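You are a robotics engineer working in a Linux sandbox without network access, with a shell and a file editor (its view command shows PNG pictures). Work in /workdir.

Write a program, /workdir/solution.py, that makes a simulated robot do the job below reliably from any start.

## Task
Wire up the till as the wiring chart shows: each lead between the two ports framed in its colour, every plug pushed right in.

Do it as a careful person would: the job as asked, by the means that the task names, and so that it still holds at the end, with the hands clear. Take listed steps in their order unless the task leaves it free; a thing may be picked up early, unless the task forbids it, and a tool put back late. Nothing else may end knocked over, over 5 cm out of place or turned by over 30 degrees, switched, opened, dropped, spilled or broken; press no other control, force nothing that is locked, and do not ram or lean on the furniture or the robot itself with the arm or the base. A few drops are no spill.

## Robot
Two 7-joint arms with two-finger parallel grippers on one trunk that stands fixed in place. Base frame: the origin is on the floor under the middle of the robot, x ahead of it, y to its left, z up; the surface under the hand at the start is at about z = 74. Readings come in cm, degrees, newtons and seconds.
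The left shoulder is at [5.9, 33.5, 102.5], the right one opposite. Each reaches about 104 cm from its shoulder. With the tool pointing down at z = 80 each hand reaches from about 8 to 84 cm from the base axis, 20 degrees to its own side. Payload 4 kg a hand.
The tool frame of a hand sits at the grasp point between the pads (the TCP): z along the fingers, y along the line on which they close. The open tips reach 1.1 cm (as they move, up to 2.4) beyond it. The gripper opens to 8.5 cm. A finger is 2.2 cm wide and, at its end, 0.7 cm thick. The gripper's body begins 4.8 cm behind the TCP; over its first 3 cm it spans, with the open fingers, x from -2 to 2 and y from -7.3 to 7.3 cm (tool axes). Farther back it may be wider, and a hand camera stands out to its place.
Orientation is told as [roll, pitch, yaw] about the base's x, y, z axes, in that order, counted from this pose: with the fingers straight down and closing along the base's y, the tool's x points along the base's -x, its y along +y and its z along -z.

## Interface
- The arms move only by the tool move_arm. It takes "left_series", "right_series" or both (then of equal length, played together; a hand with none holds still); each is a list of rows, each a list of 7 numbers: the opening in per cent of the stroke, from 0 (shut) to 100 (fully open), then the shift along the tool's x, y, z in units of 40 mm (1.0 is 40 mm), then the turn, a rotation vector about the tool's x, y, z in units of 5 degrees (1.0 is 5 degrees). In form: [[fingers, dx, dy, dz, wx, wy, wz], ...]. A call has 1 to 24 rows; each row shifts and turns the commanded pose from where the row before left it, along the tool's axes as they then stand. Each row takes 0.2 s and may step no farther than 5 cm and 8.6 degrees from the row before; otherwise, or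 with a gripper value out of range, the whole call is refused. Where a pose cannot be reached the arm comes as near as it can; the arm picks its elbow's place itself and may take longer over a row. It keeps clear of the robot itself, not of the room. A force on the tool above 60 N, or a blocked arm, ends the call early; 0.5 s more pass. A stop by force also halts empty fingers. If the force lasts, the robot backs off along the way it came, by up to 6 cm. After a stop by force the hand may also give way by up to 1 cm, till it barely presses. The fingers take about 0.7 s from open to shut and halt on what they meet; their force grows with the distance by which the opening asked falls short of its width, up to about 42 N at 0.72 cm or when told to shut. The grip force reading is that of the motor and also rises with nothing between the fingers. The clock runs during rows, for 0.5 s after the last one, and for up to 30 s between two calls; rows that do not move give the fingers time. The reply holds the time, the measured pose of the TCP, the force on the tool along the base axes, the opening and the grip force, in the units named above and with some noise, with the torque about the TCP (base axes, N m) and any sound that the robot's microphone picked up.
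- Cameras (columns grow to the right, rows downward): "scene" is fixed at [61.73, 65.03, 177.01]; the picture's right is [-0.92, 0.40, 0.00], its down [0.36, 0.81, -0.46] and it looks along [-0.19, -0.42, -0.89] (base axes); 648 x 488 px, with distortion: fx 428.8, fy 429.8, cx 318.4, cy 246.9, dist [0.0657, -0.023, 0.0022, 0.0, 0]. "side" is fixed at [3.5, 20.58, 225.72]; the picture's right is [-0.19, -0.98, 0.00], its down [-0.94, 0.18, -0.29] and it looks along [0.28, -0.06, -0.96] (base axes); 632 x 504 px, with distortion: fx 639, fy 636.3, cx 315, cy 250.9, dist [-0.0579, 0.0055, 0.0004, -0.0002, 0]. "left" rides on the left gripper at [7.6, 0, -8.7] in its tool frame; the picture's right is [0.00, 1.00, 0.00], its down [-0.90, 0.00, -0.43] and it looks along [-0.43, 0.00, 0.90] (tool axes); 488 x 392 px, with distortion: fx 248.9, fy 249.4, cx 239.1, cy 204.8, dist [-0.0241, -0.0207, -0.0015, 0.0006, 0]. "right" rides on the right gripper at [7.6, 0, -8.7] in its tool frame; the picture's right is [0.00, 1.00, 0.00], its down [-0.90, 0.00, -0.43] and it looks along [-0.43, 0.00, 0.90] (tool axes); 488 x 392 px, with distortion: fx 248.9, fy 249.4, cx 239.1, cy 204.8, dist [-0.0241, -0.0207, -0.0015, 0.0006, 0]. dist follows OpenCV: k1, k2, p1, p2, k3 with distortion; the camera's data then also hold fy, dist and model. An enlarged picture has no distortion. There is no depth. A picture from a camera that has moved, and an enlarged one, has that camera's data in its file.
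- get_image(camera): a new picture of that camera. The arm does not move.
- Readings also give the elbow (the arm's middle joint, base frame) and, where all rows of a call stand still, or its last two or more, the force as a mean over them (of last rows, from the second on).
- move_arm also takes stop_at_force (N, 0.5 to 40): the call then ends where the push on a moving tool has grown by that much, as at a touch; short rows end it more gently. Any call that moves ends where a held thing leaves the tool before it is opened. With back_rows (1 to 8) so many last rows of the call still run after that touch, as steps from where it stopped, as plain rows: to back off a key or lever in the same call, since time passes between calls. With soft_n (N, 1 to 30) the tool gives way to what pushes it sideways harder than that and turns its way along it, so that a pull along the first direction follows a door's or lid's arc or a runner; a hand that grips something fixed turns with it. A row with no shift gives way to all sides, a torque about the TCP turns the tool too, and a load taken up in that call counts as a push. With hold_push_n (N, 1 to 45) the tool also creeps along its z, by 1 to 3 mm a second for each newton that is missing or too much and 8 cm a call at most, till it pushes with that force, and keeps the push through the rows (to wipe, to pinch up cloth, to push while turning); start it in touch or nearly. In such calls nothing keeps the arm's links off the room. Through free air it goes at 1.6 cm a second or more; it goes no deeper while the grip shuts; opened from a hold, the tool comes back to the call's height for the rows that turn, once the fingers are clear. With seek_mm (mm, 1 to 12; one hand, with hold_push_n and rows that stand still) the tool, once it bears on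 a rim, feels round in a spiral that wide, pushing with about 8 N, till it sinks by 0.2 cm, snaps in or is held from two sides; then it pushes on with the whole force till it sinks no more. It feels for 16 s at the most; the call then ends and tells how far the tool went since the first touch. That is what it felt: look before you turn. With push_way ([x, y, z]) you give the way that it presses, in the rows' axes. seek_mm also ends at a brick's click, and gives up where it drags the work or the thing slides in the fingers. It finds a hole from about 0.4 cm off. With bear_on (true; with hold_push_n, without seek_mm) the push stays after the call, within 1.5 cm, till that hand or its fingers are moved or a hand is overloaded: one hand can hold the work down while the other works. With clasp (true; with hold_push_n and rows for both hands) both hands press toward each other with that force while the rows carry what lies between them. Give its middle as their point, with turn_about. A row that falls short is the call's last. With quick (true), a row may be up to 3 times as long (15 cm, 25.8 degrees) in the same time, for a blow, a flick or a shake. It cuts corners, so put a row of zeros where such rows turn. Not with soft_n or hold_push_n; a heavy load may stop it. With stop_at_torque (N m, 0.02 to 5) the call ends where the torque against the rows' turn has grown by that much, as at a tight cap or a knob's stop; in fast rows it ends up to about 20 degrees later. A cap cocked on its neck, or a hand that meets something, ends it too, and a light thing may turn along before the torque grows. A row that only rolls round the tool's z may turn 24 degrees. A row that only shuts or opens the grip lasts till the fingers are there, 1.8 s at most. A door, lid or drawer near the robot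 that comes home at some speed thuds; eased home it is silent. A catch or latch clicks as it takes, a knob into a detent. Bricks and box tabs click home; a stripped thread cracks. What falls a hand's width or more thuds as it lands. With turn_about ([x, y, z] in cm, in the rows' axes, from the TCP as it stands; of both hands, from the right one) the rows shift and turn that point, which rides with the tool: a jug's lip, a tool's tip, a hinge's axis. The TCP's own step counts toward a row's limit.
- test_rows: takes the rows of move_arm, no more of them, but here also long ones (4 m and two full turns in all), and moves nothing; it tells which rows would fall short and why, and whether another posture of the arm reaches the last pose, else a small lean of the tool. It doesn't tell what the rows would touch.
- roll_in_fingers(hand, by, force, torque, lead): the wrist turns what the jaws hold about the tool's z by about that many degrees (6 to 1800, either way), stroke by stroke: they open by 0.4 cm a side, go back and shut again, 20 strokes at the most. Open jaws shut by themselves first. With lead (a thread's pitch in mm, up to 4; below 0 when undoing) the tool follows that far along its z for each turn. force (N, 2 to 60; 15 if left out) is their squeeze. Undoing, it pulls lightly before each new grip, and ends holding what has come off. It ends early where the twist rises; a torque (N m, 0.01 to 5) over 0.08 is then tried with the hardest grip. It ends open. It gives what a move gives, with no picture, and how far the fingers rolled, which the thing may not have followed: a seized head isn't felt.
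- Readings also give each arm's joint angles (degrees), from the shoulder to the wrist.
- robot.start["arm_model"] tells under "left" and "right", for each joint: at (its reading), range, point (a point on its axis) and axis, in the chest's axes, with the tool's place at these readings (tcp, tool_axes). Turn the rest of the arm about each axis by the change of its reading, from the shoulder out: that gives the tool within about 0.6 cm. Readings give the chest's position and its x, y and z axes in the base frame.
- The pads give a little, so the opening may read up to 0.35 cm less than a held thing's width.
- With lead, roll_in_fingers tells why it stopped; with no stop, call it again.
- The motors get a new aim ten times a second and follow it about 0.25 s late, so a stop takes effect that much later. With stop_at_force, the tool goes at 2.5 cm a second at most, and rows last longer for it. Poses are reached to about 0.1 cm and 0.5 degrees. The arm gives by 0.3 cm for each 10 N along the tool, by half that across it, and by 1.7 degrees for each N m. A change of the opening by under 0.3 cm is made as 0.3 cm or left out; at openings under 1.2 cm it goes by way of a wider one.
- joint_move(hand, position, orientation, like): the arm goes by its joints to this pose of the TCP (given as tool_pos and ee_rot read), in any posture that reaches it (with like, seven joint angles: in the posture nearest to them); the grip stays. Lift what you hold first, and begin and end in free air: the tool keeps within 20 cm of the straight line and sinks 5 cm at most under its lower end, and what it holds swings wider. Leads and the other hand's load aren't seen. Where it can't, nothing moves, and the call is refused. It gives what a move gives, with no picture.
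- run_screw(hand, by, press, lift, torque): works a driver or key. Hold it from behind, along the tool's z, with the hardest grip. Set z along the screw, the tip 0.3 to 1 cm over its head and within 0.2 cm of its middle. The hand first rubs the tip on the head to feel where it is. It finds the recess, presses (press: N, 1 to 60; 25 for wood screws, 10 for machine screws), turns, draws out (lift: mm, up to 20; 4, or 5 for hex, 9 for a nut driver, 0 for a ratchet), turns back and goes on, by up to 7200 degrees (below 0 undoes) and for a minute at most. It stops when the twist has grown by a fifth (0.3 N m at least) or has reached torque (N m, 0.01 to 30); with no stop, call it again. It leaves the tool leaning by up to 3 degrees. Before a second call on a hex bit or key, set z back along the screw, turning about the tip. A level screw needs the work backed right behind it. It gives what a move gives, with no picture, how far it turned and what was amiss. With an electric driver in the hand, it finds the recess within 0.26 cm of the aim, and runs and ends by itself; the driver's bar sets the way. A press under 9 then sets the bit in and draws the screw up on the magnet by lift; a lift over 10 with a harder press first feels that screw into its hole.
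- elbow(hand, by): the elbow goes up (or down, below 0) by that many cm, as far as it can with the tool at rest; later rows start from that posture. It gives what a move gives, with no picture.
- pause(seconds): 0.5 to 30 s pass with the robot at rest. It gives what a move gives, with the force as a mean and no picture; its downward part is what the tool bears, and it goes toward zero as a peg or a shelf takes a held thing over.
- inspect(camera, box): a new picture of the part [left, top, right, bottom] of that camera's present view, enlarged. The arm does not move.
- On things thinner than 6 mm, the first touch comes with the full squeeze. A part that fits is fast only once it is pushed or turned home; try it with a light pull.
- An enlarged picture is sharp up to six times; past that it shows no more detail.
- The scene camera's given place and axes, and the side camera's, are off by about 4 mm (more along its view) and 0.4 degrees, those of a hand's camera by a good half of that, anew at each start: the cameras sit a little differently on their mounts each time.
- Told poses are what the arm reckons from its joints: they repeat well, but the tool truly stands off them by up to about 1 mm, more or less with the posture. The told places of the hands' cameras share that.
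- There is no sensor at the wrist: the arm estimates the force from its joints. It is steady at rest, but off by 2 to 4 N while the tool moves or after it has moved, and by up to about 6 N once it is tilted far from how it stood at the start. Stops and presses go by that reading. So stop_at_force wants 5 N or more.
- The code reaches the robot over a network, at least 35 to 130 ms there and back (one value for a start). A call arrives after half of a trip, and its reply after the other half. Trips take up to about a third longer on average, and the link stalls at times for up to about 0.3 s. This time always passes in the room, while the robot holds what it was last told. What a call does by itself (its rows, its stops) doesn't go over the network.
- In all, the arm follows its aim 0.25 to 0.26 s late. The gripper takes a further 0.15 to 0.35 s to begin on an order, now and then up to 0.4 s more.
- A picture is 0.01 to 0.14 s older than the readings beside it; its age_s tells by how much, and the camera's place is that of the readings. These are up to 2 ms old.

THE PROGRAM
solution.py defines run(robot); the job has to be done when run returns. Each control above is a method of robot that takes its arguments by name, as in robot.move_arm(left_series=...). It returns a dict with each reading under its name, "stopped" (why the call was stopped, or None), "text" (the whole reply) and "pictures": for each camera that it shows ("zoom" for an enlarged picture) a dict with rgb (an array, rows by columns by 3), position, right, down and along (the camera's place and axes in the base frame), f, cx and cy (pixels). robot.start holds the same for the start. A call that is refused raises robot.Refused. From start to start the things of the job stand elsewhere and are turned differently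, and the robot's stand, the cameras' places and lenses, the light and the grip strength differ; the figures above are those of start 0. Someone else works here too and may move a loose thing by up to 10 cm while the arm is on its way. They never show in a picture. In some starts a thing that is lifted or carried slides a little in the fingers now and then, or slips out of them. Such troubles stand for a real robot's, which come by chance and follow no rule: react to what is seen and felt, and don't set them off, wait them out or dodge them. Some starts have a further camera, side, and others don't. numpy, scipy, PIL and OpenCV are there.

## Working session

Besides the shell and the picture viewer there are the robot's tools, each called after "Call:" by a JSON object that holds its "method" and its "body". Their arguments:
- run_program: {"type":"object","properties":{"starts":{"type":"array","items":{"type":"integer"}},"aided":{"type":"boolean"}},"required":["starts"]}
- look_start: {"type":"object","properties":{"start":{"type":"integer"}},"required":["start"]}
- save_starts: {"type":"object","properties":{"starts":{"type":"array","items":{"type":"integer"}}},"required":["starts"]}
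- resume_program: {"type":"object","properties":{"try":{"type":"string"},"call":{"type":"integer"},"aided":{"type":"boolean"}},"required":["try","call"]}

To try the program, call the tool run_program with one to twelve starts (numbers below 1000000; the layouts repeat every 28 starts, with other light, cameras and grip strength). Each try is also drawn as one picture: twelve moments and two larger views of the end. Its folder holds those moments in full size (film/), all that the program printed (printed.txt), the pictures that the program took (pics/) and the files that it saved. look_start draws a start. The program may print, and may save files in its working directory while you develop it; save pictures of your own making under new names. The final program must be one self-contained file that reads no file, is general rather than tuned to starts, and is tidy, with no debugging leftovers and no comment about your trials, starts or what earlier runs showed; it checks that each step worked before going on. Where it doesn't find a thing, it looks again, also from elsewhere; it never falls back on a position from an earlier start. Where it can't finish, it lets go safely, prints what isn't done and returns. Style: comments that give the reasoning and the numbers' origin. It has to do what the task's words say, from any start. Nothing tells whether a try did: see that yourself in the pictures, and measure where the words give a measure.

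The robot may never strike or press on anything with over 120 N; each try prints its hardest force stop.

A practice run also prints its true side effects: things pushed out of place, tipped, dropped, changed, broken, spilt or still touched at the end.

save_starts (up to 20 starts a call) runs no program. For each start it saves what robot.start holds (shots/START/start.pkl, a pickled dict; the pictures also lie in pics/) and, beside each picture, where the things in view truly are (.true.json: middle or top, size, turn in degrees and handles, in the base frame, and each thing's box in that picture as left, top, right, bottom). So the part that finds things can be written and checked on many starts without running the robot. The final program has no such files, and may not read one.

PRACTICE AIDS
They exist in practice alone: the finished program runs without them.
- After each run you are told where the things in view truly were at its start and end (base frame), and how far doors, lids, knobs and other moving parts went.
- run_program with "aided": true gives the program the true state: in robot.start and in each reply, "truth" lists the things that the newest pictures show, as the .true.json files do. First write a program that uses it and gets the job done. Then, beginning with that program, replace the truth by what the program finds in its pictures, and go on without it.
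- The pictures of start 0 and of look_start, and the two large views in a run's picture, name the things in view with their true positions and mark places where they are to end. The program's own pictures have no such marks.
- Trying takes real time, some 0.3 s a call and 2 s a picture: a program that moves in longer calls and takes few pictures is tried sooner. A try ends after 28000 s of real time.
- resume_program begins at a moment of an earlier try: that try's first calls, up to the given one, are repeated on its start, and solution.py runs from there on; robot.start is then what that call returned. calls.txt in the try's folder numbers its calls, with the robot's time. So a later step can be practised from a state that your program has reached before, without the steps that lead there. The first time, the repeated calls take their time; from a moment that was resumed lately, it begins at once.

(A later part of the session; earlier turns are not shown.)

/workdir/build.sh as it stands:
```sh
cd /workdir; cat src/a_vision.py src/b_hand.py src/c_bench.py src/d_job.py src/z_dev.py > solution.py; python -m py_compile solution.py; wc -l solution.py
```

```bash
cd /workdir && sed -n 351,700p src/d_job.py; cat src/z_dev.py
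```

```text
            if self.bench.has_room(down, 3.0) and hand.reaches(*path, down):
                note('lay down', spot)
                self.carry(hand, hold, path)
                hand.feel(down)
                return
        hand.feel(hand.aim.at_height(high), hold.tool.at_height(high), hold.tool.shifted(0.5 * UP))

    def drag_path(self, hand, pinch, goal, flip):
        """The grip on a cord and the way on from there, low enough for the plug to slide out under other cords.

        Upright, the whole of each finger tip gets down to the cord. Raised by 0.8 cm, the tips
        pass over the cords that lie on the table.
        """
        grip, end = (Tool.at(np.r_[pose[:2], hand.table + TIP_REACH + 0.03], 0, pose[5] + flip) for pose in (pinch, goal))
        under_way = Tool(0.6 * grip.place + 0.4 * end.place, end.axes)
        return [grip] + [tool.shifted(0.8 * UP) for tool in (grip, under_way, end)] + [end.shifted(0.3 * UP)]

    def plan_drag(self, pinch, goal):
        """A hand that can make this drag and its turn against the cord, which is round; or None."""
        flips = sorted((0, 180), key=lambda flip: abs(wrapped(pinch[5] + flip - 30)))
        for hand, flip in product(self.hands_for(pinch[1]), flips):
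            path = self.drag_path(hand, pinch, goal, flip)
            if all(self.bench.has_room(tool, CORD + SPARE) for tool in path):
                self.make_room(hand, pinch[1], goal[1])
                if hand.reaches(*self.path_to(hand, path[0].shifted(7 * UP)), *path):
                    return hand, flip
        return None

    def see_cord(self, hand, colour, pinch, hover, lenience):
        """The cord's pose near a pinch, if it lies there on the table with room for the fingers; else None.

        A cord taken in the air may leave its plug hanging on the fingers. From 5 cm aside and
        18 cm up, one that is 1.2 cm too high seems to lie 0.35 cm off. `lenience` widens both limits.
        """
        self.travel(hand, hover)
        sight = hand.sight(pinch[:3], 1.8)
        found = find_cord(sight, colour, pinch)
        note('pinch', hand.name, pinch, found, found is not None and close_crowding(sight, colour, found, finger_room(0, CORD), CORD), view=sight.view)
        if found is None or close_crowding(sight, colour, found, finger_room(0, CORD), CORD) > CROWDED * lenience ** 2:
            return None
        for aside in (heading(found[5] + 90), heading(found[5] - 90)):
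            second = hover.shifted(5 * aside)
            if self.bench.has_room(second, CORD + SPARE) and hand.reaches(second):
                hand.move(second, rest=1)
                again = find_cord(hand.sight(found[:3], 1.8), colour, found)
                note('parallax', again is not None and (found - again)[:3] @ aside)
                return found if again is not None and abs((again - found)[:3] @ aside) < 0.35 * lenience else None
        return None

    def drag(self, plug, port):
        """Draw a plug out into the open by its cord; False if that can be taken nowhere."""
        note('== drag', plug.colour, plug.pose, 'hidden', plug.hidden, 'hooks', self.bench.hooks(plug, port), 'grips', len(self.bench.grips(plug)), 'first', port.drag_first)
        port.drag_first, unfit = False, []
        for pinch, goal in self.bench.drags(plug, port)[:45]:
            if any(np.linalg.norm(pinch[:2] - other[:2]) < 2.0 for other in unfit):
                continue
            plan = self.plan_drag(pinch, goal)
            if plan is None:
                continue
            hand, flip = plan
            hand.open_to(CORD + SPARE)
            hover, found = self.drag_path(hand, pinch, goal, flip)[0].shifted(7 * UP), None
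            with suppress(Trouble):
                found = self.see_cord(hand, plug.colour, pinch, hover, min(1 + 0.4 * port.baulked, 3.0))
            if found is None:
                unfit.append(pinch)
                continue
            port.baulked = 0
            grip, *onward = self.drag_path(hand, found, goal, flip)
            hand.move(grip.shifted(7 * UP))
            try:
                self.close_on(hand, grip)
                note('pinched', hand.gap, hand.force, 'goal', goal)
                # The pads give, so a cord reads about 0.3 cm.
                if not 0.15 < hand.gap < 0.5:
                    raise Trouble(f'the fingers did not close on the {plug.colour} cord alone')
                hand.feel(*onward)
            finally:
                self.let_go(hand, CORD)
            return True
        port.baulked += 1
        return False

    # ------------------------------------------------------------ plugging in

    def line_up(self, hand, hold, port):
        """From the stand-off, see how the plug now sits in the fingers and measure the port; False if it isn't there."""
        sight, seen = self.see_held(hand, hold.colour, hold.plug_at(hand.tool))
        expected = hold.plug_at(sight.view.tool)
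        hold.plug = backed(hold.plug, (expected - seen)[:3] @ heading(expected[5]))
        # The measure scatters by about 1 degree, and a socket takes a plug that is 3 off.
        dip = held_dip(sight, hold.colour, seen)
        if abs(dip) > 3.5:
            hold.plug = dipped(hold.plug, KINDS[hold.colour], dip)
        note('held', hand.gap, 'slid', (seen - expected)[:3] @ turned(*expected[3:]), truth_of(expected, hold.colour), view=sight.view)
        prior = level(port.pose, hand.table + PORT_HEIGHT)
        pose, share = fit_port(sight.view, prior, KINDS[hold.colour], (1, 1, 0, 0, 0, 3), part=0.55, search=(1.2, 0.7))
        note('gap port', pose - prior, share, view=sight.view)
        if share > 0.55:
            self.bench.port_moved(port, pose)
        return share > 0.55

    def push(self, hand, hold, port):
        """Push the plug at the port in small steps; True if it snaps in.

        The arm gives by 0.6 cm for each 10 N and counts as blocked near 40 N, so none of that may
        go into friction: the hand yields to what presses it sideways, and rocks a stiff plug.
        """
        kind, axes = KINDS[hold.colour], turned(*port.pose[3:])
        way, rest, height = axes[:, 0], hand.force, hand.tool.place[2]
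        target, yielded, swivel = hand.aim.shifted(0.6 * way), np.zeros(3), 0.0
        rocks, depth, buckled = list(ROCKS), -kind.tip, False
        log = []
        with suppress(Trouble):
            while True:
                hand.move(target, step=0.2, loaded=True)
                load, lag = hand.force - rest, (hand.aim.place - hand.tool.place) @ way
                force, (depth, aside, _) = -load @ way, (hold.plug_at(hand.tool)[:3] - port.pose[:3]) @ axes
                log.append('%.2f/%.0f,%.0f,%.0f(%.2f %.2f %.0f)' % (depth, force, load[1], load[2], *((hold.plug_at(hand.tool)[:3] - port.pose[:3]) @ turned(*port.pose[3:]))[1:], hold.plug_at(hand.tool)[4]))
                # A tip in its socket keeps the hand at its height. One that has missed stands on the face,
                # or the plug folds over in the fingers.
                buckled = len(rocks) == len(ROCKS) and abs(hand.tool.place[2] - height) > 0.35
                missed = force > 14 and depth < -0.65 * kind.tip - 0.1
                # A loose device slides back to its rail first.
                if 'snap' in hand.heard or buckled or missed or not rocks or depth > 6.0:
                    break
                sideways = (load + force * way) * (force > 10)
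                step = np.clip(yielded + 0.03 * (sideways - np.clip(sideways, -3, 3)), -0.5, 0.5) - yielded
                yielded += step
                # There it turns square about a rear corner, which takes the port 0.12 cm aside for each degree.
                turn = np.clip(-8.5 * (aside - np.clip(aside, -0.12, 0.12)), -10, 10) - swivel
                swivel += turn
                rock = rocks.pop(0) if force > 27 or lag > 2.3 else 0
                target = hand.aim.shifted(step + 0.3 * way * (force < 35 and lag < 2.3))
                target = hold.tool_for(hold.plug_at(target) + [0, 0, 0, 0, rock, turn])
        note('push', ' '.join(log), hand.heard, yielded, 'swivel', swivel, hand.gap, 'BUCKLED' * int(buckled))
        if hand.slipped:
            raise Trouble(f'the {hold.colour} plug slipped out of the fingers')
        snapped = 'snap' in hand.heard
        # The face is now at the plug's front, or else at its catch or at the end of its tip.
        gap = -0.1 if snapped or buckled else 0.7
        if depth + gap > 0.15:
            self.bench.port_moved(port, backed(level(hold.plug_at(hand.tool), port.pose[2]), -gap))
        hand.ease()
        return snapped

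    def plug_in(self, hand, hold, port):
        """From the stand-off, push a held plug into its port; if it won't go, a little higher and then lower."""
        kind = KINDS[hold.colour]
        port.lost = not self.line_up(hand, hold, port)
        for lift in (0.0, 0.1, -0.1):
            start, seat = (hold.tool_for(backed(port.pose, out, lift)) for out in (kind.tip + 0.3, -1.0))
            # The hand makes up for a dip as far as it can. More than upright, its body would meet the screens.
            lean = np.degrees(np.arcsin(start.axes[:, 2] @ heading(port.pose[5])))
            if port.lost or not 2 < lean < 32 or not hand.reaches(start, seat):
                return
            port.seated = True
            hand.move(start, step=0.8, rest=1)
            hand.settle(start, 0.04)
            if self.push(hand, hold, port):
                return
            # Where the hand is held back, or the port isn't to be seen then, its device has come along on the plug.
            port.lost = True
            hand.feel(hand.aim.shifted(-1.5 * heading(port.pose[5])), hold.tool_for(backed(port.pose, STAND_OFF)))
            port.seated = port.lost = not self.line_up(hand, hold, port)

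    def connect(self, plug, port):
        """Seat a plug, or else lay it down in a better place; False if it can't be taken as it lies."""
        plan = None if plug.hidden else self.plan(plug, port)
        note('==', plug.colour, plan and (plan[0].name, *plan[1:]), plug.pose, port.pose)
        if plan is None:
            return False
        hand, pitch, whole_way = plan
        # Each drag has its risk too, so the more have been made, the less room will do.
        way_in = self.close_look(hand, plug, pitch, FREE * np.clip(2 * port.tries - 2, 1, 6))
        if way_in is None:
            return False
        try:
            try:
                hold = self.grasp(hand, plug.colour, plug.pose, pitch, *way_in)
                path = self.carry_path(hand, hold.plug, hand.aim, hold.tool_for(backed(port.pose, STAND_OFF)))
                self.carry(hand, hold, path if whole_way else path[:1])
            except Trouble:
                port.drag_first = not hand.slipped
                raise
            if whole_way:
                self.plug_in(hand, hold, port)
            if not port.seated:
                self.lay_down(hand, hold, plug, port)
        finally:
            self.let_go(hand, KINDS[plug.colour].width)
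        if port.seated:
            self.check(port, hand)
        return True

    # ------------------------------------------------------------ checking

    def plug_in_port(self, hand, port):
        """The pose of the plug that stands in a port, or None."""
        kind = KINDS[port.colour]
        for _ in range(4):
            self.make_room(hand, port.pose[1])
            try:
                self.travel(hand, grip_pose(port.pose, kind).shifted(6 * UP))
            except Trouble:
                # The device may have been pulled forward, into the fingers' way.
                self.find_again(port)
                continue
            sight = hand.sight(backed(port.pose, 1.0)[:3], 3)
            prior = level(port.pose, hand.table + PORT_HEIGHT)
            # A plug is easier to find than the frame that it half hides, so the frame is sought from it.
            plugs = [fit_plug(sight, port.colour, pose, (1, 1, 0, 0, 0, 10))[0]
                     for pose in standing_plugs(sight, port.colour, hand.white, prior, 3)]
            frames = [fit_port(sight.view, pose, None, (1, 1, 0, 0, 0, 5), search=(1.4, 0.9)) for pose in plugs + [prior]]
            pose, share = max(frames, key=lambda found: found[1])
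            note('seat port', len(plugs), pose - prior, share, view=sight.view)
            if share < 0.55:
                self.find_again(port)
                continue
            self.bench.port_moved(port, pose)
            if np.linalg.norm(pose[:2] - prior[:2]) < 1.5 and abs(pose[5] - prior[5]) < 12:
                # A round plug can roll in its socket.
                fits = [fit_plug(sight, port.colour, backed(pose + [0, 0, 0, roll, 0, 0], out), (1, 0.2, 0, 0, 0, 3))
                        for out in (0.0, 0.7) for roll in ((0, 15, -15, 30, -30, 45) if kind.round else (0,))]
                plug, share = max(fits, key=lambda found: found[1])
                note('seat plug', plug - pose, share, view=sight.view)
                near = np.linalg.norm(plug[:2] - pose[:2]) < kind.tip + 0.2
                return level(plug, plug[2]) if share > 0.5 and near else None
        port.tries += 4
        raise Trouble(f'the {port.colour} port does not show clearly')

    def check(self, port, hand=None):
        """See that a port's plug is right in and its device in its place, and set that right by the plug."""
        hand, kind = hand or self.hands_for(port.pose[1])[0], KINDS[port.colour]
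        port.confirmed = False
        hand.open_to(kind.width + SPARE)
        for mend in (True, True, False):
            plug = self.plug_in_port(hand, port)
            port.seated = plug is not None
            # The catch takes about 0.5 cm short of home, and the picture is good to 0.15 cm.
            short = port.seated and (port.pose - plug)[:3] @ heading(port.pose[5]) > 0.25
            # Sliding back to the rail makes up to 3 cm.
            astray = np.linalg.norm(port.pose[:2] - port.first[:2]) > 4.0 or abs(port.pose[5] - port.first[5]) > 20
            port.confirmed = port.seated and not short
            if not (mend and port.seated and (short or astray)):
                return
            note('== mend', port.colour, short, astray)
            try:
                hold = self.grasp(hand, port.colour, plug)
                if short:
                    self.push(hand, hold, port)
                else:
                    with suppress(Trouble):
                        hand.move(hold.tool_for(level(port.first, plug[2])), step=0.5, loaded=True, stop_at_force=20.0)
                    self.bench.port_moved(port, level(hold.plug_at(hand.tool), port.pose[2]))
            finally:
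                self.let_go(hand, kind.width)

    # ------------------------------------------------------------ the whole job

    def step(self):
        """Look at the table and deal with one plug; False if there is none to deal with."""
        bench = self.bench
        hopeful = [port for port in bench.ports if port.tries < MOST_TRIES]
        for port in hopeful:
            if port.lost:
                self.find_again(port)
        self.survey()
        # A seated plug that has moved with its device must not pass for a loose one.
        doubtful = [port for port in hopeful if bench.doubtful(port)]
        for port in doubtful:
            note('== doubtful', port.colour, port.pose, port.seated)
            self.check(port)
        if doubtful:
            self.survey()
        pairs = [(plug, port) for plug, port in bench.pairs() if port in hopeful]
        if not pairs:
            return False
        note('costs', ' '.join('%s%.0f:%.1f%s' % (p.colour[0], p.pose[1], bench.cost(p, q), ''.join(c[0] for c in p.under)) for p, q in pairs))
        plug, port = min(pairs, key=lambda pair: bench.cost(*pair))
        port.tries += 1
        if FORCE_DRAG and port.tries == 1: port.drag_first = True
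        actions = (self.drag, self.connect) if bench.awkward(plug, port) else (self.connect, self.drag)
        if not any(action(plug, port) for action in actions):
            # A plug that hangs in the air or in a knot may still come down by a pull from farther along.
            end = bench.far_end(plug.colour, bench.other_end(plug, port), self.hands[0].table)
            if end and not plug.hidden:
                self.drag(end, port)
        return True

    def prepare(self):
        """Get the cameras' errors, the ports and the table's height; each has a usable default."""
        for action in (self.go_home, self.check_camera):
            for hand in self.hands:
                with suppress(Trouble):
                    action(hand)
        self.find_ports()
        for hand in self.hands:
            with suppress(Trouble):
                self.gauge_table(hand)

    def wire(self):
        """Seat plug after plug and then look at them all once more, till three rounds have got nowhere."""
        ports, idle = self.bench.ports, 0
        for _ in range(MOST_ROUNDS):
            save_state(self)
            if all(port.seated for port in ports):
                for port in ports:
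                    with suppress(Trouble):
                        self.check(port)
                if all(port.confirmed for port in ports):
                    return
                idle += 1
            else:
                try:
                    idle += not self.step()
                except Trouble as trouble:
                    note('TROUBLE', trouble)
            if idle == 3:
                return

    def withdraw(self):
        for hand in self.hands:
            with suppress(Trouble):
                self.travel(hand, self.lookout(hand, self.bench.middle + hand.side * 24))

    def undone(self):
        """What isn't done, in words."""
        ports = self.bench.ports
        return ([f'a {colour} port was not found' for colour in KINDS if sum(port.colour == colour for port in ports) < 2]
                + [f'no plug was seen right in at the {port.colour} port at y = {port.pose[1]:.0f}'
                   for port in ports if not port.confirmed])


def run(robot):
    job = Job(robot)
    job.prepare()
    job.wire()
    job.withdraw()
    undone = job.undone()
    print('Not done: ' + '; '.join(undone) + '.' if undone else 'All ten plugs were seen to be right in.')


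# ---- development only
_log = open('log.txt', 'w'); _n = [0]; _calls = [0]
np.set_printoptions(precision=2, suppress=True, linewidth=200)
_fit = fit
def fit(view, pose, slack, outline, locate, reaches):
    last = []
    def spy(p):
        last[:] = outline(p); return last
    pose, seen = _fit(view, pose, slack, spy, locate, reaches)
    P = placed(pose, last[0])
    view.dbg = view.project(P) + last[1] * (last[2] * view.scale(P))[:, None], seen
    return pose, seen
def note(*a, view=None):
    tag = ''
    if view is not None:
        _n[0] += 1; tag = ' #%d' % _n[0]
        im = np.clip(view.rgb, 0, 255).astype(np.uint8).copy()
        for p, ok in zip(*getattr(view, 'dbg', ((), ()))):
            cv2.circle(im, (int(round(p[0])), int(round(p[1]))), 1, (0, 255, 255) if ok else (255, 0, 255), -1)
        cv2.imwrite('n%03d.jpg' % _n[0], im[..., ::-1])
    print('[%d]' % _calls[0], *['%.2f' % x if isinstance(x, (float, np.floating)) else x for x in a], tag, file=_log, flush=True)
_run = run
class _Spy:
    def __init__(s, r): s._r = r
    def __getattr__(s, k):
        v = getattr(s._r, k)
        if k in ('start', 'Refused'): return v
        def f(**kw):
            _calls[0] += 1
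            r = v(**kw)
            t = r.get('text', '')
            if r.get('truth'): _truth[0] = r['truth']
            if 'heard' in t or r.get('stopped'): note('   ~', k, r.get('stopped'), [l for l in t.splitlines() if l.startswith('heard')])
            return r
        return f
def run(robot):
    try:
        _run(_Spy(robot))
        for c in ('right', 'left'): robot.get_image(camera=c)
    except Exception:
        import traceback; note(traceback.format_exc()); raise
FORCE_DRAG = False
MOST_ROUNDS = 36
RESUME = None
_truth = [None]
def truth_of(pose, colour):
    ts = [t for t in _truth[0] or [] if t['name'].startswith(colour + ' plug')]
    if not ts: return ''
    mid = backed(pose, (BODY + SLEEVE - KINDS[colour].tip) / 2)[:3]
    t = min(ts, key=lambda t: np.linalg.norm(np.array(t['centre']) - mid))
    return 'truth %s tilt %s yaw %.1f' % ((np.array(t['centre']) - mid) @ turned(*pose[3:]), t.get('tilt'), wrapped(t['yaw'] + 90 - pose[5]))
def save_state(job):
    import pickle
    b = job.bench
    pickle.dump(dict(face=b.face, middle=b.middle, ports=[vars(p) for p in b.ports],
                     hands=[dict(mount_error=h.mount_error, table=h.table, white=h.white, opening=h.opening, mount=h.mount, mount_axes=h.mount_axes,
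                                 lens={k: v for k, v in h.lens.items() if k != 'rgb'}) for h in job.hands]),
                open('state%04d.pkl' % _calls[0], 'wb'))
if RESUME:
    import pickle
    import base64; _state = pickle.loads(base64.b64decode(RESUME))
    def _init(self, robot):
        class R:
            def __getattr__(s, k): return getattr(robot, k)
        r = R()
        r.start = dict(robot.start, pictures={n: dict(h['lens'], rgb=np.full((392, 488, 3), 150, np.uint8)) for n, h in zip(('right', 'left'), _state['hands'])})
        globals()['table_colour'] = lambda *a: None
        self.hands = [Hand(r, 'right'), Hand(r, 'left')]
        for h, d in zip(self.hands, _state['hands']):
            vars(h).update({k: v for k, v in d.items() if k != 'lens'})
        self.bench = Bench(_state['face']); self.bench.middle = _state['middle']
        self.bench.ports = [Port(**p) for p in _state['ports']]
    Job.__init__ = _init
    Job.prepare = lambda self: None
def note_survey(bench):
    ims = []
    for s in bench.overview.sights[:2]:
        im = np.clip(s.view.rgb, 0, 255).astype(np.uint8).copy()
        for p in bench.plugs:
            for q in s.view.project(p.cord)[::2]: cv2.circle(im, (int(round(q[0])), int(round(q[1]))), 0, (0, 0, 0), -1)
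            cv2.circle(im, tuple(int(x) for x in s.view.project(p.pose[:3])), 3, (255, 0, 255), 1)
        ims.append(im[:350])
    class V: rgb = np.concatenate(ims, 1)
    note('survey', len(bench.overview.sights), ' '.join('%s(%.0f,%.0f,%.0f|%.1f|%.0f)' % (p.colour[0], *p.pose[[0, 1, 5]], p.score, len(p.cord) * .5)
                            for p in sorted(bench.plugs, key=lambda p: p.pose[1])), view=V)
```

```bash
cd /workdir && sh build.sh && python undef.py | tail -1 && grep -n "^RESUME\|^FORCE_DRAG" solution.py && rm -rf src_v3e && cp -r src src_v3e
```

```text
1973 solution.py
unused globals []
1930:FORCE_DRAG = False
1932:RESUME = None
```

Call:
{"method": "run_program", "body": {"starts": [146,155,156,158,160,164,166,167,161,165,157,145]}}

```text
start 146: the program ran to its end; ended at 871 s after 716 calls; force stops 0; side effects: none; picture: runs/030_start146/film.png
truly, at the start (base frame, cm): yellow lead middle [26.9, 11.3, 74.3]; yellow plug middle [38.9, 4.9, 74.5], turned -96.0 degrees; yellow plug middle [40.0, 14.8, 74.5], turned -96.0 degrees; blue lead middle [32.3, 33.8, 74.3]; blue plug middle [39.3, 22.0, 74.7], turned -128.0 degrees; blue plug middle [45.5, 29.8, 74.7], turned -128.0 degrees; green lead middle [28.6, -19.1, 74.3]; green plug middle [42.7, -14.2, 74.5], turned -88.0 degrees; green plug middle [39.6, -23.7, 74.6], turned -82.0 degrees; red lead middle [30.9, -4.9, 74.3]; red plug middle [43.9, -0.4, 74.6], turned -92.0 degrees; red plug middle [43.6, -10.4, 74.6], turned -92.0 degrees; white lead middle [31.2, -30.3, 74.4]; white plug middle [44.3, -28.6, 74.6], turned -104.0 degrees; white plug middle [42.6, -38.4, 74.6], turned -103.0 degrees; receipt printer middle [55.9, 18.8, 79.9], turned -89.0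 degrees
truly, at the end (base frame, cm): yellow lead middle [38.5, 18.1, 76.0]; yellow plug middle [49.9, 6.0, 78.0], turned -92.0 degrees; yellow plug middle [49.6, 30.9, 78.0], turned -83.0 degrees; blue lead middle [38.0, 9.8, 75.9]; blue plug middle [50.1, 0.5, 78.0], turned -91.0 degrees; blue plug middle [50.1, 18.8, 78.0], turned -89.0 degrees; green lead middle [38.6, -14.8, 76.3]; green plug middle [49.9, -5.1, 78.0], turned -88.0 degrees; green plug middle [49.9, -25.5, 78.1], turned -90.0 degrees; red lead middle [39.5, -18.3, 76.5]; red plug middle [50.2, -10.5, 78.0], turned -90.0 degrees; red plug middle [49.8, -33.6, 78.0], turned -97.0 degrees; white lead middle [40.2, -29.2, 75.6]; white plug middle [49.9, -16.0, 78.0], turned -90.0 degrees; white plug middle [49.8, -45.2, 78.0], turned -94.0 degrees; receipt printer middle [58.1, 18.9, 79.9], turned -90.0 degrees
All ten plugs were seen to be right in.

start 155: the program ran to its end; ended at 686 s after 563 calls; force stops 0; side effects: none; picture: runs/030_start155/film.png
truly, at the start (base frame, cm): yellow lead middle [41.2, 26.6, 74.3]; yellow plug middle [53.7, 21.3, 74.5], turned -91.0 degrees; yellow plug middle [53.9, 31.3, 74.5], turned -91.0 degrees; blue lead middle [37.2, 39.5, 74.3]; blue plug middle [50.8, 37.6, 74.7], turned -77.0 degrees; blue plug middle [48.6, 47.3, 74.7], turned -77.0 degrees; green lead middle [32.0, -6.5, 74.2]; green plug middle [45.1, -3.2, 74.5], turned -98.0 degrees; green plug middle [43.8, -13.1, 74.5], turned -98.0 degrees; red lead middle [42.7, 5.0, 74.3]; red plug middle [54.0, 13.0, 74.6], turned -76.0 degrees; red plug middle [56.5, 3.3, 74.6], turned -76.0 degrees; white lead middle [36.1, -31.5, 74.3]; white plug middle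 [48.0, -24.9, 74.6], turned -82.0 degrees; white plug middle [49.3, -34.8, 74.6], turned -82.0 degrees; receipt printer middle [68.0, 28.5, 79.9], turned -90.0 degrees
truly, at the end (base frame, cm): yellow lead middle [50.2, 26.8, 76.3]; yellow plug middle [59.9, 16.0, 77.9], turned -90.0 degrees; yellow plug middle [59.8, 41.7, 78.0], turned -88.0 degrees; blue lead middle [48.0, 19.4, 75.9]; blue plug middle [60.1, 10.5, 78.0], turned -91.0 degrees; blue plug middle [60.1, 28.4, 78.0], turned -90.0 degrees; green lead middle [48.2, -5.4, 75.8]; green plug middle [59.9, 5.0, 78.0], turned -90.0 degrees; green plug middle [59.9, -15.6, 78.0], turned -90.0 degrees; red lead middle [48.7, -13.1, 76.1]; red plug middle [60.1, -0.5, 78.0], turned -90.0 degrees; red plug middle [60.1, -25.7, 78.0], turned -90.0 degrees; white lead middle [49.4, -19.9, 76.0]; white plug middle [60.0, -6.1, 78.0], turned -89.0 degrees; white plug middle [59.6, -35.3, 78.0], turned -104.0 degrees; receipt printer middle [68.1, 28.5, 79.9], turned -90.0 degrees
All ten plugs were seen to be right in.

start 156: the program ran to its end; ended at 728 s after 603 calls; force stops 0; side effects: none; picture: runs/030_start156/film.png
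truly, at the start (base frame, cm): yellow lead middle [48.4, 21.8, 74.3]; yellow plug middle [58.3, 12.5, 74.5], turned -111.0 degrees; yellow plug middle [61.9, 21.8, 74.5], turned -111.0 degrees; blue lead middle [42.9, 36.8, 74.3]; blue plug middle [55.5, 31.2, 74.7], turned -92.0 degrees; blue plug middle [56.0, 41.2, 74.7], turned -92.0 degrees; green lead middle [44.2, -18.7, 74.4]; green plug middle [55.3, -10.8, 74.5], turned -76.0 degrees; green plug middle [57.6, -20.6, 74.5], turned -76.0 degrees; red lead middle [45.5, 0.9, 74.3]; red plug middle [59.1, 3.4, 74.6], turned -101.0 degrees; red plug middle [57.2, -6.4, 74.6], turned -101.0 degrees; white lead middle [34.1, -22.8, 74.1]; white plug middle [47.0, -18.5, 74.6], turned -93.0 degrees; white plug middle [46.4, -28.5, 74.6], turned -93.0 degrees; receipt printer middle [73.0, 23.5, 79.9], turned -90.0 degrees
truly, at the end (base frame, cm): yellow lead middle [53.5, 24.1, 76.0]; yellow plug middle [64.9, 11.9, 78.0], turned -91.0 degrees; yellow plug middle [64.6, 36.9, 78.0], turned -83.0 degrees; blue lead middle [53.1, 15.7, 76.0]; blue plug middle [65.1, 6.4, 78.0], turned -90.0 degrees; blue plug middle [65.1, 23.5, 78.0], turned -90.0 degrees; green lead middle [53.1, -9.6, 75.7]; green plug middle [64.9, 0.8, 78.0], turned -87.0 degrees; green plug middle [64.9, -19.4, 78.0], turned -92.0 degrees; red lead middle [53.9, -17.5, 76.0]; red plug middle [65.2, -4.7, 78.0], turned -90.0 degrees; red plug middle [65.1, -30.3, 78.0], turned -90.0 degrees; white lead middle [54.6, -24.7, 75.9]; white plug middle [65.0, -10.2, 78.0], turned -89.0 degrees; white plug middle [64.6, -40.1, 78.0], turned -99.0 degrees; receipt printer middle [73.1, 23.5, 79.9], turned -90.0 degrees
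All ten plugs were seen to be right in.

start 158: the program ran to its end; ended at 835 s after 726 calls; force stops 0; side effects: none; picture: runs/030_start158/film.png
truly, at the start (base frame, cm): yellow lead middle [35.9, 17.6, 74.3]; yellow plug middle [47.8, 11.1, 74.5], turned -97.0 degrees; yellow plug middle [49.0, 21.0, 74.5], turned -97.0 degrees; blue lead middle [32.7, 33.0, 74.3]; blue plug middle [46.3, 30.8, 74.7], turned -78.0 degrees; blue plug middle [44.1, 40.6, 74.7], turned -78.0 degrees; green lead middle [35.3, -26.8, 74.3]; green plug middle [43.6, -16.1, 74.5], turned -59.0 degrees; green plug middle [48.7, -24.7, 74.5], turned -59.0 degrees; red lead middle [34.2, 4.6, 74.3]; red plug middle [47.8, 2.3, 74.6], turned -121.0 degrees; red plug middle [42.7, -6.3, 74.6], turned -121.0 degrees; white lead middle [26.6, -26.0, 74.3]; white plug middle [39.9, -25.7, 74.7], turned -110.0 degrees; white plug middle [37.3, -34.4, 74.7], turned -108.0 degrees; price display middle [63.0, -30.3, 84.4], turned -90.0 degrees
truly, at the end (base frame, cm): yellow lead middle [44.4, 21.9, 76.0]; yellow plug middle [54.9, 11.0, 77.9], turned -90.0 degrees; yellow plug middle [54.8, 36.5, 78.0], turned -86.0 degrees; blue lead middle [43.3, 15.5, 75.9]; blue plug middle [55.1, 5.5, 78.0], turned -91.0 degrees; blue plug middle [55.1, 23.2, 78.0], turned -89.0 degrees; green lead middle [43.2, -10.9, 76.1]; green plug middle [54.9, 0.0, 78.1], turned -89.0 degrees; green plug middle [54.9, -20.5, 78.0], turned -90.0 degrees; red lead middle [44.5, -13.3, 77.1]; red plug middle [55.2, -5.5, 78.0], turned -90.0 degrees; red plug middle [54.8, -28.7, 78.0], turned -97.0 degrees; white lead middle [44.7, -25.5, 75.9]; white plug middle [55.0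, -11.0, 78.0], turned -89.0 degrees; white plug middle [55.0, -40.0, 78.0], turned -90.0 degrees; price display middle [62.7, -29.6, 84.4], turned -97.0 degrees
All ten plugs were seen to be right in.

start 160: the program ran to its end; ended at 729 s after 594 calls; force stops 0; side effects: none; picture: runs/030_start160/film.png
truly, at the start (base frame, cm): yellow lead middle [42.7, 20.3, 74.3]; yellow plug middle [52.3, 10.7, 74.5], turned -113.0 degrees; yellow plug middle [56.3, 19.9, 74.5], turned -113.0 degrees; blue lead middle [32.4, 27.5, 74.3]; blue plug middle [45.0, 22.0, 74.7], turned -92.0 degrees; blue plug middle [45.3, 32.0, 74.7], turned -92.0 degrees; green lead middle [37.3, -10.1, 74.4]; green plug middle [50.9, -4.8, 74.5], turned -86.0 degrees; green plug middle [48.9, -15.2, 74.5], turned -85.0 degrees; red lead middle [37.9, -3.4, 74.3]; red plug middle [50.9, 0.9, 74.6], turned -92.0 degrees; red plug middle [50.5, -9.0, 74.6], turned -92.0 degrees; white lead middle [34.5, -42.8, 74.3]; white plug middle [41.5, -31.1, 74.6], turned -53.0 degrees; white plug middle [47.5, -39.1, 74.6], turned -53.0 degrees; card terminal middle [68.0, -25.5, 77.6], turned -90.0 degrees
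truly, at the end (base frame, cm): yellow lead middle [48.8, 20.6, 76.0]; yellow plug middle [58.8, 6.6, 78.0], turned -92.0 degrees; yellow plug middle [59.9, 33.1, 78.0], turned -90.0 degrees; blue lead middle [47.1, 10.5, 75.9]; blue plug middle [58.8, 1.1, 78.0], turned -93.0 degrees; blue plug middle [60.0, 18.6, 78.0], turned -89.0 degrees; green lead middle [47.5, -15.6, 75.9]; green plug middle [58.4, -4.4, 78.0], turned -91.0 degrees; green plug middle [59.9, -25.5, 78.0], turned -90.0 degrees; red lead middle [48.0, -22.9, 76.0]; red plug middle [58.5, -9.9, 78.0], turned -91.0 degrees; red plug middle [60.2, -35.3, 78.0], turned -90.0 degrees; white lead middle [48.8, -30.3, 75.9]; white plug middle [58.1, -15.4, 78.0], turned -91.0 degrees; white plug middle [59.9, -44.7, 78.0], turned -91.0 degrees; receipt printer middle [68.0, 18.8, 79.9], turned -89.0 degrees
All ten plugs were seen to be right in.

start 164: the program ran to its end; ended at 700 s after 558 calls; force stops 0; side effects: none; picture: runs/030_start164/film.png
truly, at the start (base frame, cm): yellow lead middle [40.0, 14.4, 74.3]; yellow plug middle [50.1, 5.3, 74.5], turned -104.0 degrees; yellow plug middle [53.5, 14.9, 74.5], turned -110.0 degrees; blue lead middle [33.7, 26.7, 74.3]; blue plug middle [45.7, 19.9, 74.7], turned -100.0 degrees; blue plug middle [47.1, 29.8, 74.7], turned -98.0 degrees; green lead middle [32.8, -6.8, 74.3]; green plug middle [46.2, -4.5, 74.5], turned -102.0 degrees; green plug middle [44.2, -14.3, 74.5], turned -102.0 degrees; red lead middle [40.6, 4.6, 74.4]; red plug middle [52.5, 11.1, 74.6], turned -86.0 degrees; red plug middle [54.4, 0.5, 74.6], turned -87.0 degrees; white lead middle [36.0, -33.6, 74.3]; white plug middle [49.3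, -30.9, 74.6], turned -100.0 degrees; white plug middle [47.5, -40.8, 74.6], turned -100.0 degrees; card terminal middle [68.0, -25.5, 77.6], turned -90.0 degrees
truly, at the end (base frame, cm): yellow lead middle [49.1, 19.3, 76.0]; yellow plug middle [59.9, 6.1, 78.0], turned -91.0 degrees; yellow plug middle [59.9, 32.8, 78.1], turned -89.0 degrees; blue lead middle [47.9, 9.6, 75.8]; blue plug middle [60.1, 0.6, 78.0], turned -91.0 degrees; blue plug middle [60.1, 17.9, 78.0], turned -90.0 degrees; green lead middle [48.2, -15.3, 75.7]; green plug middle [59.9, -4.9, 78.0], turned -90.0 degrees; green plug middle [59.9, -25.5, 78.0], turned -91.0 degrees; red lead middle [48.7, -22.9, 76.0]; red plug middle [60.2, -10.5, 78.0], turned -90.0 degrees; red plug middle [60.2, -35.3, 78.0], turned -90.0 degrees; white lead middle [49.6, -30.5, 75.9]; white plug middle [59.9, -16.0, 78.0], turned -89.0 degrees; white plug middle [59.9, -45.0, 78.0], turned -91.0 degrees; receipt printer middle [68.1, 17.9, 79.9], turned -90.0 degrees
All ten plugs were seen to be right in.

start 166: the program ran to its end; ended at 791 s after 626 calls; force stops 0; side effects: none; picture: runs/030_start166/film.png
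truly, at the start (base frame, cm): yellow lead middle [40.2, 15.9, 74.3]; yellow plug middle [53.1, 11.8, 74.5], turned -86.0 degrees; yellow plug middle [52.4, 21.8, 74.5], turned -86.0 degrees; blue lead middle [45.7, 35.7, 74.3]; blue plug middle [58.4, 30.3, 74.7], turned -92.0 degrees; blue plug middle [58.7, 40.3, 74.7], turned -92.0 degrees; green lead middle [37.8, -7.8, 74.3]; green plug middle [50.6, -3.3, 74.5], turned -90.0 degrees; green plug middle [50.2, -13.3, 74.5], turned -89.0 degrees; red lead middle [42.2, -6.0, 74.4]; red plug middle [52.1, 2.5, 74.6], turned -81.0 degrees; red plug middle [56.9, -7.5, 74.6], turned -72.0 degrees; white lead middle [42.2, -26.3, 74.3]; white plug middle [55.8, -26.1, 74.6], turned -111.0 degrees; white plug middle [52.3, -35.5, 74.6], turned -111.0 degrees; receipt printer middle [71.0, 23.8, 79.9], turned -87.0 degrees
truly, at the end (base frame, cm): yellow lead middle [54.0, 23.7, 76.0]; yellow plug middle [64.9, 10.4, 78.0], turned -92.0 degrees; yellow plug middle [64.9, 36.9, 78.0], turned -89.0 degrees; blue lead middle [53.1, 13.9, 75.8]; blue plug middle [65.1, 4.9, 78.0], turned -89.0 degrees; blue plug middle [65.1, 23.8, 78.0], turned -88.0 degrees; green lead middle [53.1, -10.7, 75.7]; green plug middle [64.9, -0.6, 78.0], turned -89.0 degrees; green plug middle [64.9, -20.5, 77.9], turned -90.0 degrees; red lead middle [53.9, -19.0, 76.1]; red plug middle [65.2, -6.1, 78.0], turned -90.0 degrees; red plug middle [65.2, -31.8, 78.0], turned -90.0 degrees; white lead middle [54.7, -26.6, 75.9]; white plug middle [64.8, -11.7, 78.0], turned -88.0 degrees; white plug middle [64.9, -41.4, 78.0], turned -91.0 degrees; receipt printer middle [73.1, 23.9, 79.9], turned -90.0 degrees
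All ten plugs were seen to be right in.

start 167: the program ran to its end; ended at 668 s after 553 calls; force stops 0; side effects: none; picture: runs/030_start167/film.png
truly, at the start (base frame, cm): yellow lead middle [39.0, 17.6, 74.3]; yellow plug middle [46.3, 6.1, 74.5], turned -120.0 degrees; yellow plug middle [52.2, 14.5, 74.5], turned -125.0 degrees; blue lead middle [36.5, 34.1, 74.3]; blue plug middle [50.2, 32.6, 74.7], turned -75.0 degrees; blue plug middle [47.6, 42.2, 74.7], turned -75.0 degrees; green lead middle [38.6, -16.2, 74.3]; green plug middle [47.6, -6.8, 74.5], turned -72.0 degrees; green plug middle [52.6, -15.6, 74.5], turned -65.0 degrees; red lead middle [38.9, 6.1, 74.4]; red plug middle [51.5, 10.7, 74.6], turned -94.0 degrees; red plug middle [52.0, -0.2, 74.6], turned -99.0 degrees; white lead middle [36.3, -20.3, 74.5]; white plug middle [49.2, -23.9, 74.7], turned -125.0 degrees; white plug middle [43.5, -31.9, 74.6], turned -123.0 degrees; receipt printer middle [66.4, 28.0, 79.9], turned -89.0 degrees
truly, at the end (base frame, cm): yellow lead middle [49.3, 28.9, 76.1]; yellow plug middle [59.9, 16.5, 78.0], turned -90.0 degrees; yellow plug middle [59.9, 43.6, 78.0], turned -87.0 degrees; blue lead middle [48.8, 22.5, 76.0]; blue plug middle [60.1, 11.1, 78.0], turned -91.0 degrees; blue plug middle [60.1, 28.1, 78.0], turned -89.0 degrees; green lead middle [48.9, -6.7, 75.7]; green plug middle [59.9, 5.6, 78.0], turned -90.0 degrees; green plug middle [59.9, -14.7, 77.9], turned -90.0 degrees; red lead middle [48.9, -12.1, 76.0]; red plug middle [60.2, 0.0, 78.0], turned -89.0 degrees; red plug middle [60.2, -25.3, 78.0], turned -90.0 degrees; white lead middle [49.8, -20.4, 75.9]; white plug middle [59.9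, -5.5, 78.0], turned -88.0 degrees; white plug middle [59.9, -35.1, 78.0], turned -91.0 degrees; receipt printer middle [68.1, 28.1, 79.9], turned -90.0 degrees
All ten plugs were seen to be right in.

start 161: the program ran to its end; ended at 1097 s after 954 calls; force stops 1, the hardest at 194 N; side effects: none; picture: runs/030_start161/film.png
truly, at the start (base frame, cm): yellow lead middle [40.3, 4.5, 74.3]; yellow plug middle [54.5, 5.2, 74.6], turned -62.0 degrees; yellow plug middle [47.7, 16.4, 74.5], turned -59.0 degrees; blue lead middle [35.9, 27.8, 74.3]; blue plug middle [48.5, 22.3, 74.7], turned -92.0 degrees; blue plug middle [48.9, 32.3, 74.7], turned -92.0 degrees; green lead middle [40.8, -1.0, 74.4]; green plug middle [55.5, -5.0, 74.5], turned -122.0 degrees; green plug middle [46.6, -11.1, 74.5], turned -115.0 degrees; red lead middle [41.2, 5.7, 74.6]; red plug middle [54.1, 10.0, 74.6], turned -92.0 degrees; red plug middle [54.1, 0.1, 74.7], turned -92.0 degrees; white lead middle [40.7, -27.6, 74.3]; white plug middle [53.6, -23.5, 74.6], turned -94.0 degrees; white plug middle [52.9, -33.5, 74.6], turned -94.0 degrees; receipt printer middle [68.0, 28.5, 79.9], turned -90.0 degrees
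truly, at the end (base frame, cm): yellow lead middle [48.8, 27.6, 75.9]; yellow plug middle [59.9, 16.0, 78.0], turned -91.0 degrees; yellow plug middle [59.9, 40.6, 78.0], turned -87.0 degrees; blue lead middle [47.9, 19.4, 75.9]; blue plug middle [60.1, 10.5, 78.0], turned -91.0 degrees; blue plug middle [60.1, 28.5, 78.0], turned -90.0 degrees; green lead middle [47.6, 5.0, 78.1]; green plug middle [59.9, 5.0, 78.0], turned -90.0 degrees; green plug middle [35.8, 7.3, 74.9], turned 99.0 degrees; red lead middle [49.9, -9.0, 75.8]; red plug middle [60.1, -0.5, 78.0], turned -90.0 degrees; red plug middle [59.9, -24.3, 78.0], turned -95.0 degrees; white lead middle [49.7, -21.0, 75.9]; white plug middle [59.8, -6.1, 78.0], turned -88.0 degrees; white plug middle [59.8, -36.2, 78.0], turned -94.0 degrees; receipt printer middle [68.1, 28.5, 79.9], turned -90.0 degrees
Not done: no plug was seen right in at the green port at y = -16.

start 165: the program ran to its end; ended at 805 s after 662 calls; force stops 0; side effects: none; picture: runs/030_start165/film.png
truly, at the start (base frame, cm): yellow lead middle [31.6, 3.9, 74.4]; yellow plug middle [44.8, 1.5, 74.5], turned -83.0 degrees; yellow plug middle [43.1, 11.2, 74.5], turned -82.0 degrees; blue lead middle [30.9, 30.4, 74.3]; blue plug middle [44.3, 33.7, 74.7], turned -55.0 degrees; blue plug middle [38.5, 41.9, 74.7], turned -55.0 degrees; green lead middle [28.7, -19.9, 74.3]; green plug middle [38.7, -10.7, 74.5], turned -69.0 degrees; green plug middle [42.3, -20.1, 74.5], turned -69.0 degrees; red lead middle [31.8, 2.7, 74.4]; red plug middle [45.5, 6.0, 74.6], turned -91.0 degrees; red plug middle [43.7, -3.9, 74.6], turned -96.0 degrees; white lead middle [30.6, -33.0, 74.3]; white plug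 middle [44.2, -31.9, 74.6], turned -107.0 degrees; white plug middle [41.3, -41.4, 74.6], turned -107.0 degrees; receipt printer middle [56.7, 23.4, 79.9], turned -87.0 degrees
truly, at the end (base frame, cm): yellow lead middle [40.1, 21.4, 76.0]; yellow plug middle [49.9, 10.9, 78.0], turned -91.0 degrees; yellow plug middle [49.6, 36.7, 78.0], turned -83.0 degrees; blue lead middle [38.1, 14.3, 75.8]; blue plug middle [50.1, 5.4, 78.0], turned -91.0 degrees; blue plug middle [50.1, 23.5, 78.1], turned -89.0 degrees; green lead middle [38.2, -10.4, 75.7]; green plug middle [49.9, -0.1, 78.0], turned -90.0 degrees; green plug middle [49.9, -20.4, 77.9], turned -91.0 degrees; red lead middle [38.7, -18.0, 76.0]; red plug middle [50.0, -5.6, 78.0], turned -90.0 degrees; red plug middle [50.2, -30.3, 78.0], turned -90.0 degrees; white lead middle [39.5, -25.5, 75.9]; white plug middle [49.9, -11.1, 78.0], turned -89.0 degrees; white plug middle [49.8, -40.0, 78.0], turned -91.0 degrees; receipt printer middle [58.1, 23.5, 79.9], turned -90.0 degrees
All ten plugs were seen to be right in.

start 157: the program ran to its end; ended at 726 s after 574 calls; force stops 0; side effects: none; picture: runs/030_start157/film.png
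truly, at the start (base frame, cm): yellow lead middle [31.7, 1.8, 74.2]; yellow plug middle [45.3, 1.7, 74.5], turned -69.0 degrees; yellow plug middle [41.7, 11.0, 74.5], turned -69.0 degrees; blue lead middle [29.6, 24.3, 74.1]; blue plug middle [41.3, 17.1, 74.7], turned -100.0 degrees; blue plug middle [43.1, 26.9, 74.7], turned -100.0 degrees; green lead middle [38.8, -26.4, 74.4]; green plug middle [46.6, -15.3, 74.5], turned -57.0 degrees; green plug middle [52.1, -23.7, 74.5], turned -57.0 degrees; red lead middle [43.0, 7.1, 74.6]; red plug middle [56.4, 4.7, 74.6], turned -122.0 degrees; red plug middle [51.2, -3.8, 74.6], turned -122.0 degrees; white lead middle [32.2, -34.3, 74.3]; white plug middle [42.1, -24.9, 74.6], turned -68.0 degrees; white plug middle [45.8, -34.2, 74.6], turned -68.0 degrees; card terminal middle [68.0, -20.5, 77.6], turned -90.0 degrees
truly, at the end (base frame, cm): yellow lead middle [48.8, 23.4, 76.0]; yellow plug middle [59.9, 11.0, 78.0], turned -91.0 degrees; yellow plug middle [59.9, 36.3, 78.0], turned -88.0 degrees; blue lead middle [48.0, 14.8, 75.8]; blue plug middle [60.1, 5.5, 78.0], turned -91.0 degrees; blue plug middle [60.1, 24.0, 78.0], turned -89.0 degrees; green lead middle [48.2, -10.2, 75.9]; green plug middle [59.9, 0.0, 78.0], turned -90.0 degrees; green plug middle [59.9, -20.5, 78.0], turned -90.0 degrees; red lead middle [48.8, -17.9, 76.1]; red plug middle [60.2, -5.5, 78.0], turned -90.0 degrees; red plug middle [60.2, -30.3, 78.0], turned -90.0 degrees; white lead middle [49.6, -25.8, 75.9]; white plug middle [60.0, -11.1, 78.0], turned -89.0 degrees; white plug middle [59.8, -40.3, 78.0], turned -90.0 degrees; price display middle [68.1, -30.3, 84.4], turned -90.0 degrees
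All ten plugs were seen to be right in.

start 145: the program ran to its end; ended at 693 s after 564 calls; force stops 0; side effects: none; picture: runs/030_start145/film.png
truly, at the start (base frame, cm): yellow lead middle [42.2, 16.5, 74.3]; yellow plug middle [55.7, 15.0, 74.5], turned -75.0 degrees; yellow plug middle [53.1, 24.6, 74.5], turned -75.0 degrees; blue lead middle [37.7, 34.6, 74.3]; blue plug middle [51.3, 36.7, 74.7], turned -60.0 degrees; blue plug middle [46.3, 45.4, 74.7], turned -60.0 degrees; green lead middle [33.3, -10.7, 74.3]; green plug middle [45.2, -4.8, 74.6], turned -89.0 degrees; green plug middle [46.5, -15.3, 74.6], turned -88.0 degrees; red lead middle [41.4, -10.2, 74.4]; red plug middle [49.1, 1.3, 74.6], turned -56.0 degrees; red plug middle [54.7, -7.0, 74.6], turned -53.0 degrees; white lead middle [40.5, -13.6, 74.4]; white plug middle [54.3, -14.5, 74.7], turned -112.0 degrees; white plug middle [49.6, -23.2, 74.6], turned -115.0 degrees; barcode reader middle [65.4, 40.6, 81.5], turned -89.0 degrees
truly, at the end (base frame, cm): yellow lead middle [49.4, 26.7, 76.0]; yellow plug middle [59.9, 16.0, 77.9], turned -91.0 degrees; yellow plug middle [59.9, 40.6, 78.0], turned -89.0 degrees; blue lead middle [48.3, 20.8, 75.9]; blue plug middle [60.1, 10.5, 78.0], turned -91.0 degrees; blue plug middle [60.2, 28.5, 78.0], turned -90.0 degrees; green lead middle [48.2, -5.1, 75.9]; green plug middle [59.9, 5.0, 78.0], turned -90.0 degrees; green plug middle [59.9, -15.5, 78.1], turned -90.0 degrees; red lead middle [50.1, -10.3, 77.0]; red plug middle [60.1, -0.5, 78.0], turned -90.0 degrees; red plug middle [59.7, -23.0, 78.0], turned -100.0 degrees; white lead middle [49.7, -19.3, 76.2]; white plug middle [59.8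, -6.1, 78.0], turned -88.0 degrees; white plug middle [60.0, -34.4, 78.0], turned -117.0 degrees; price display middle [67.5, -24.3, 84.4], turned -99.0 degrees
All ten plugs were seen to be right in.
```

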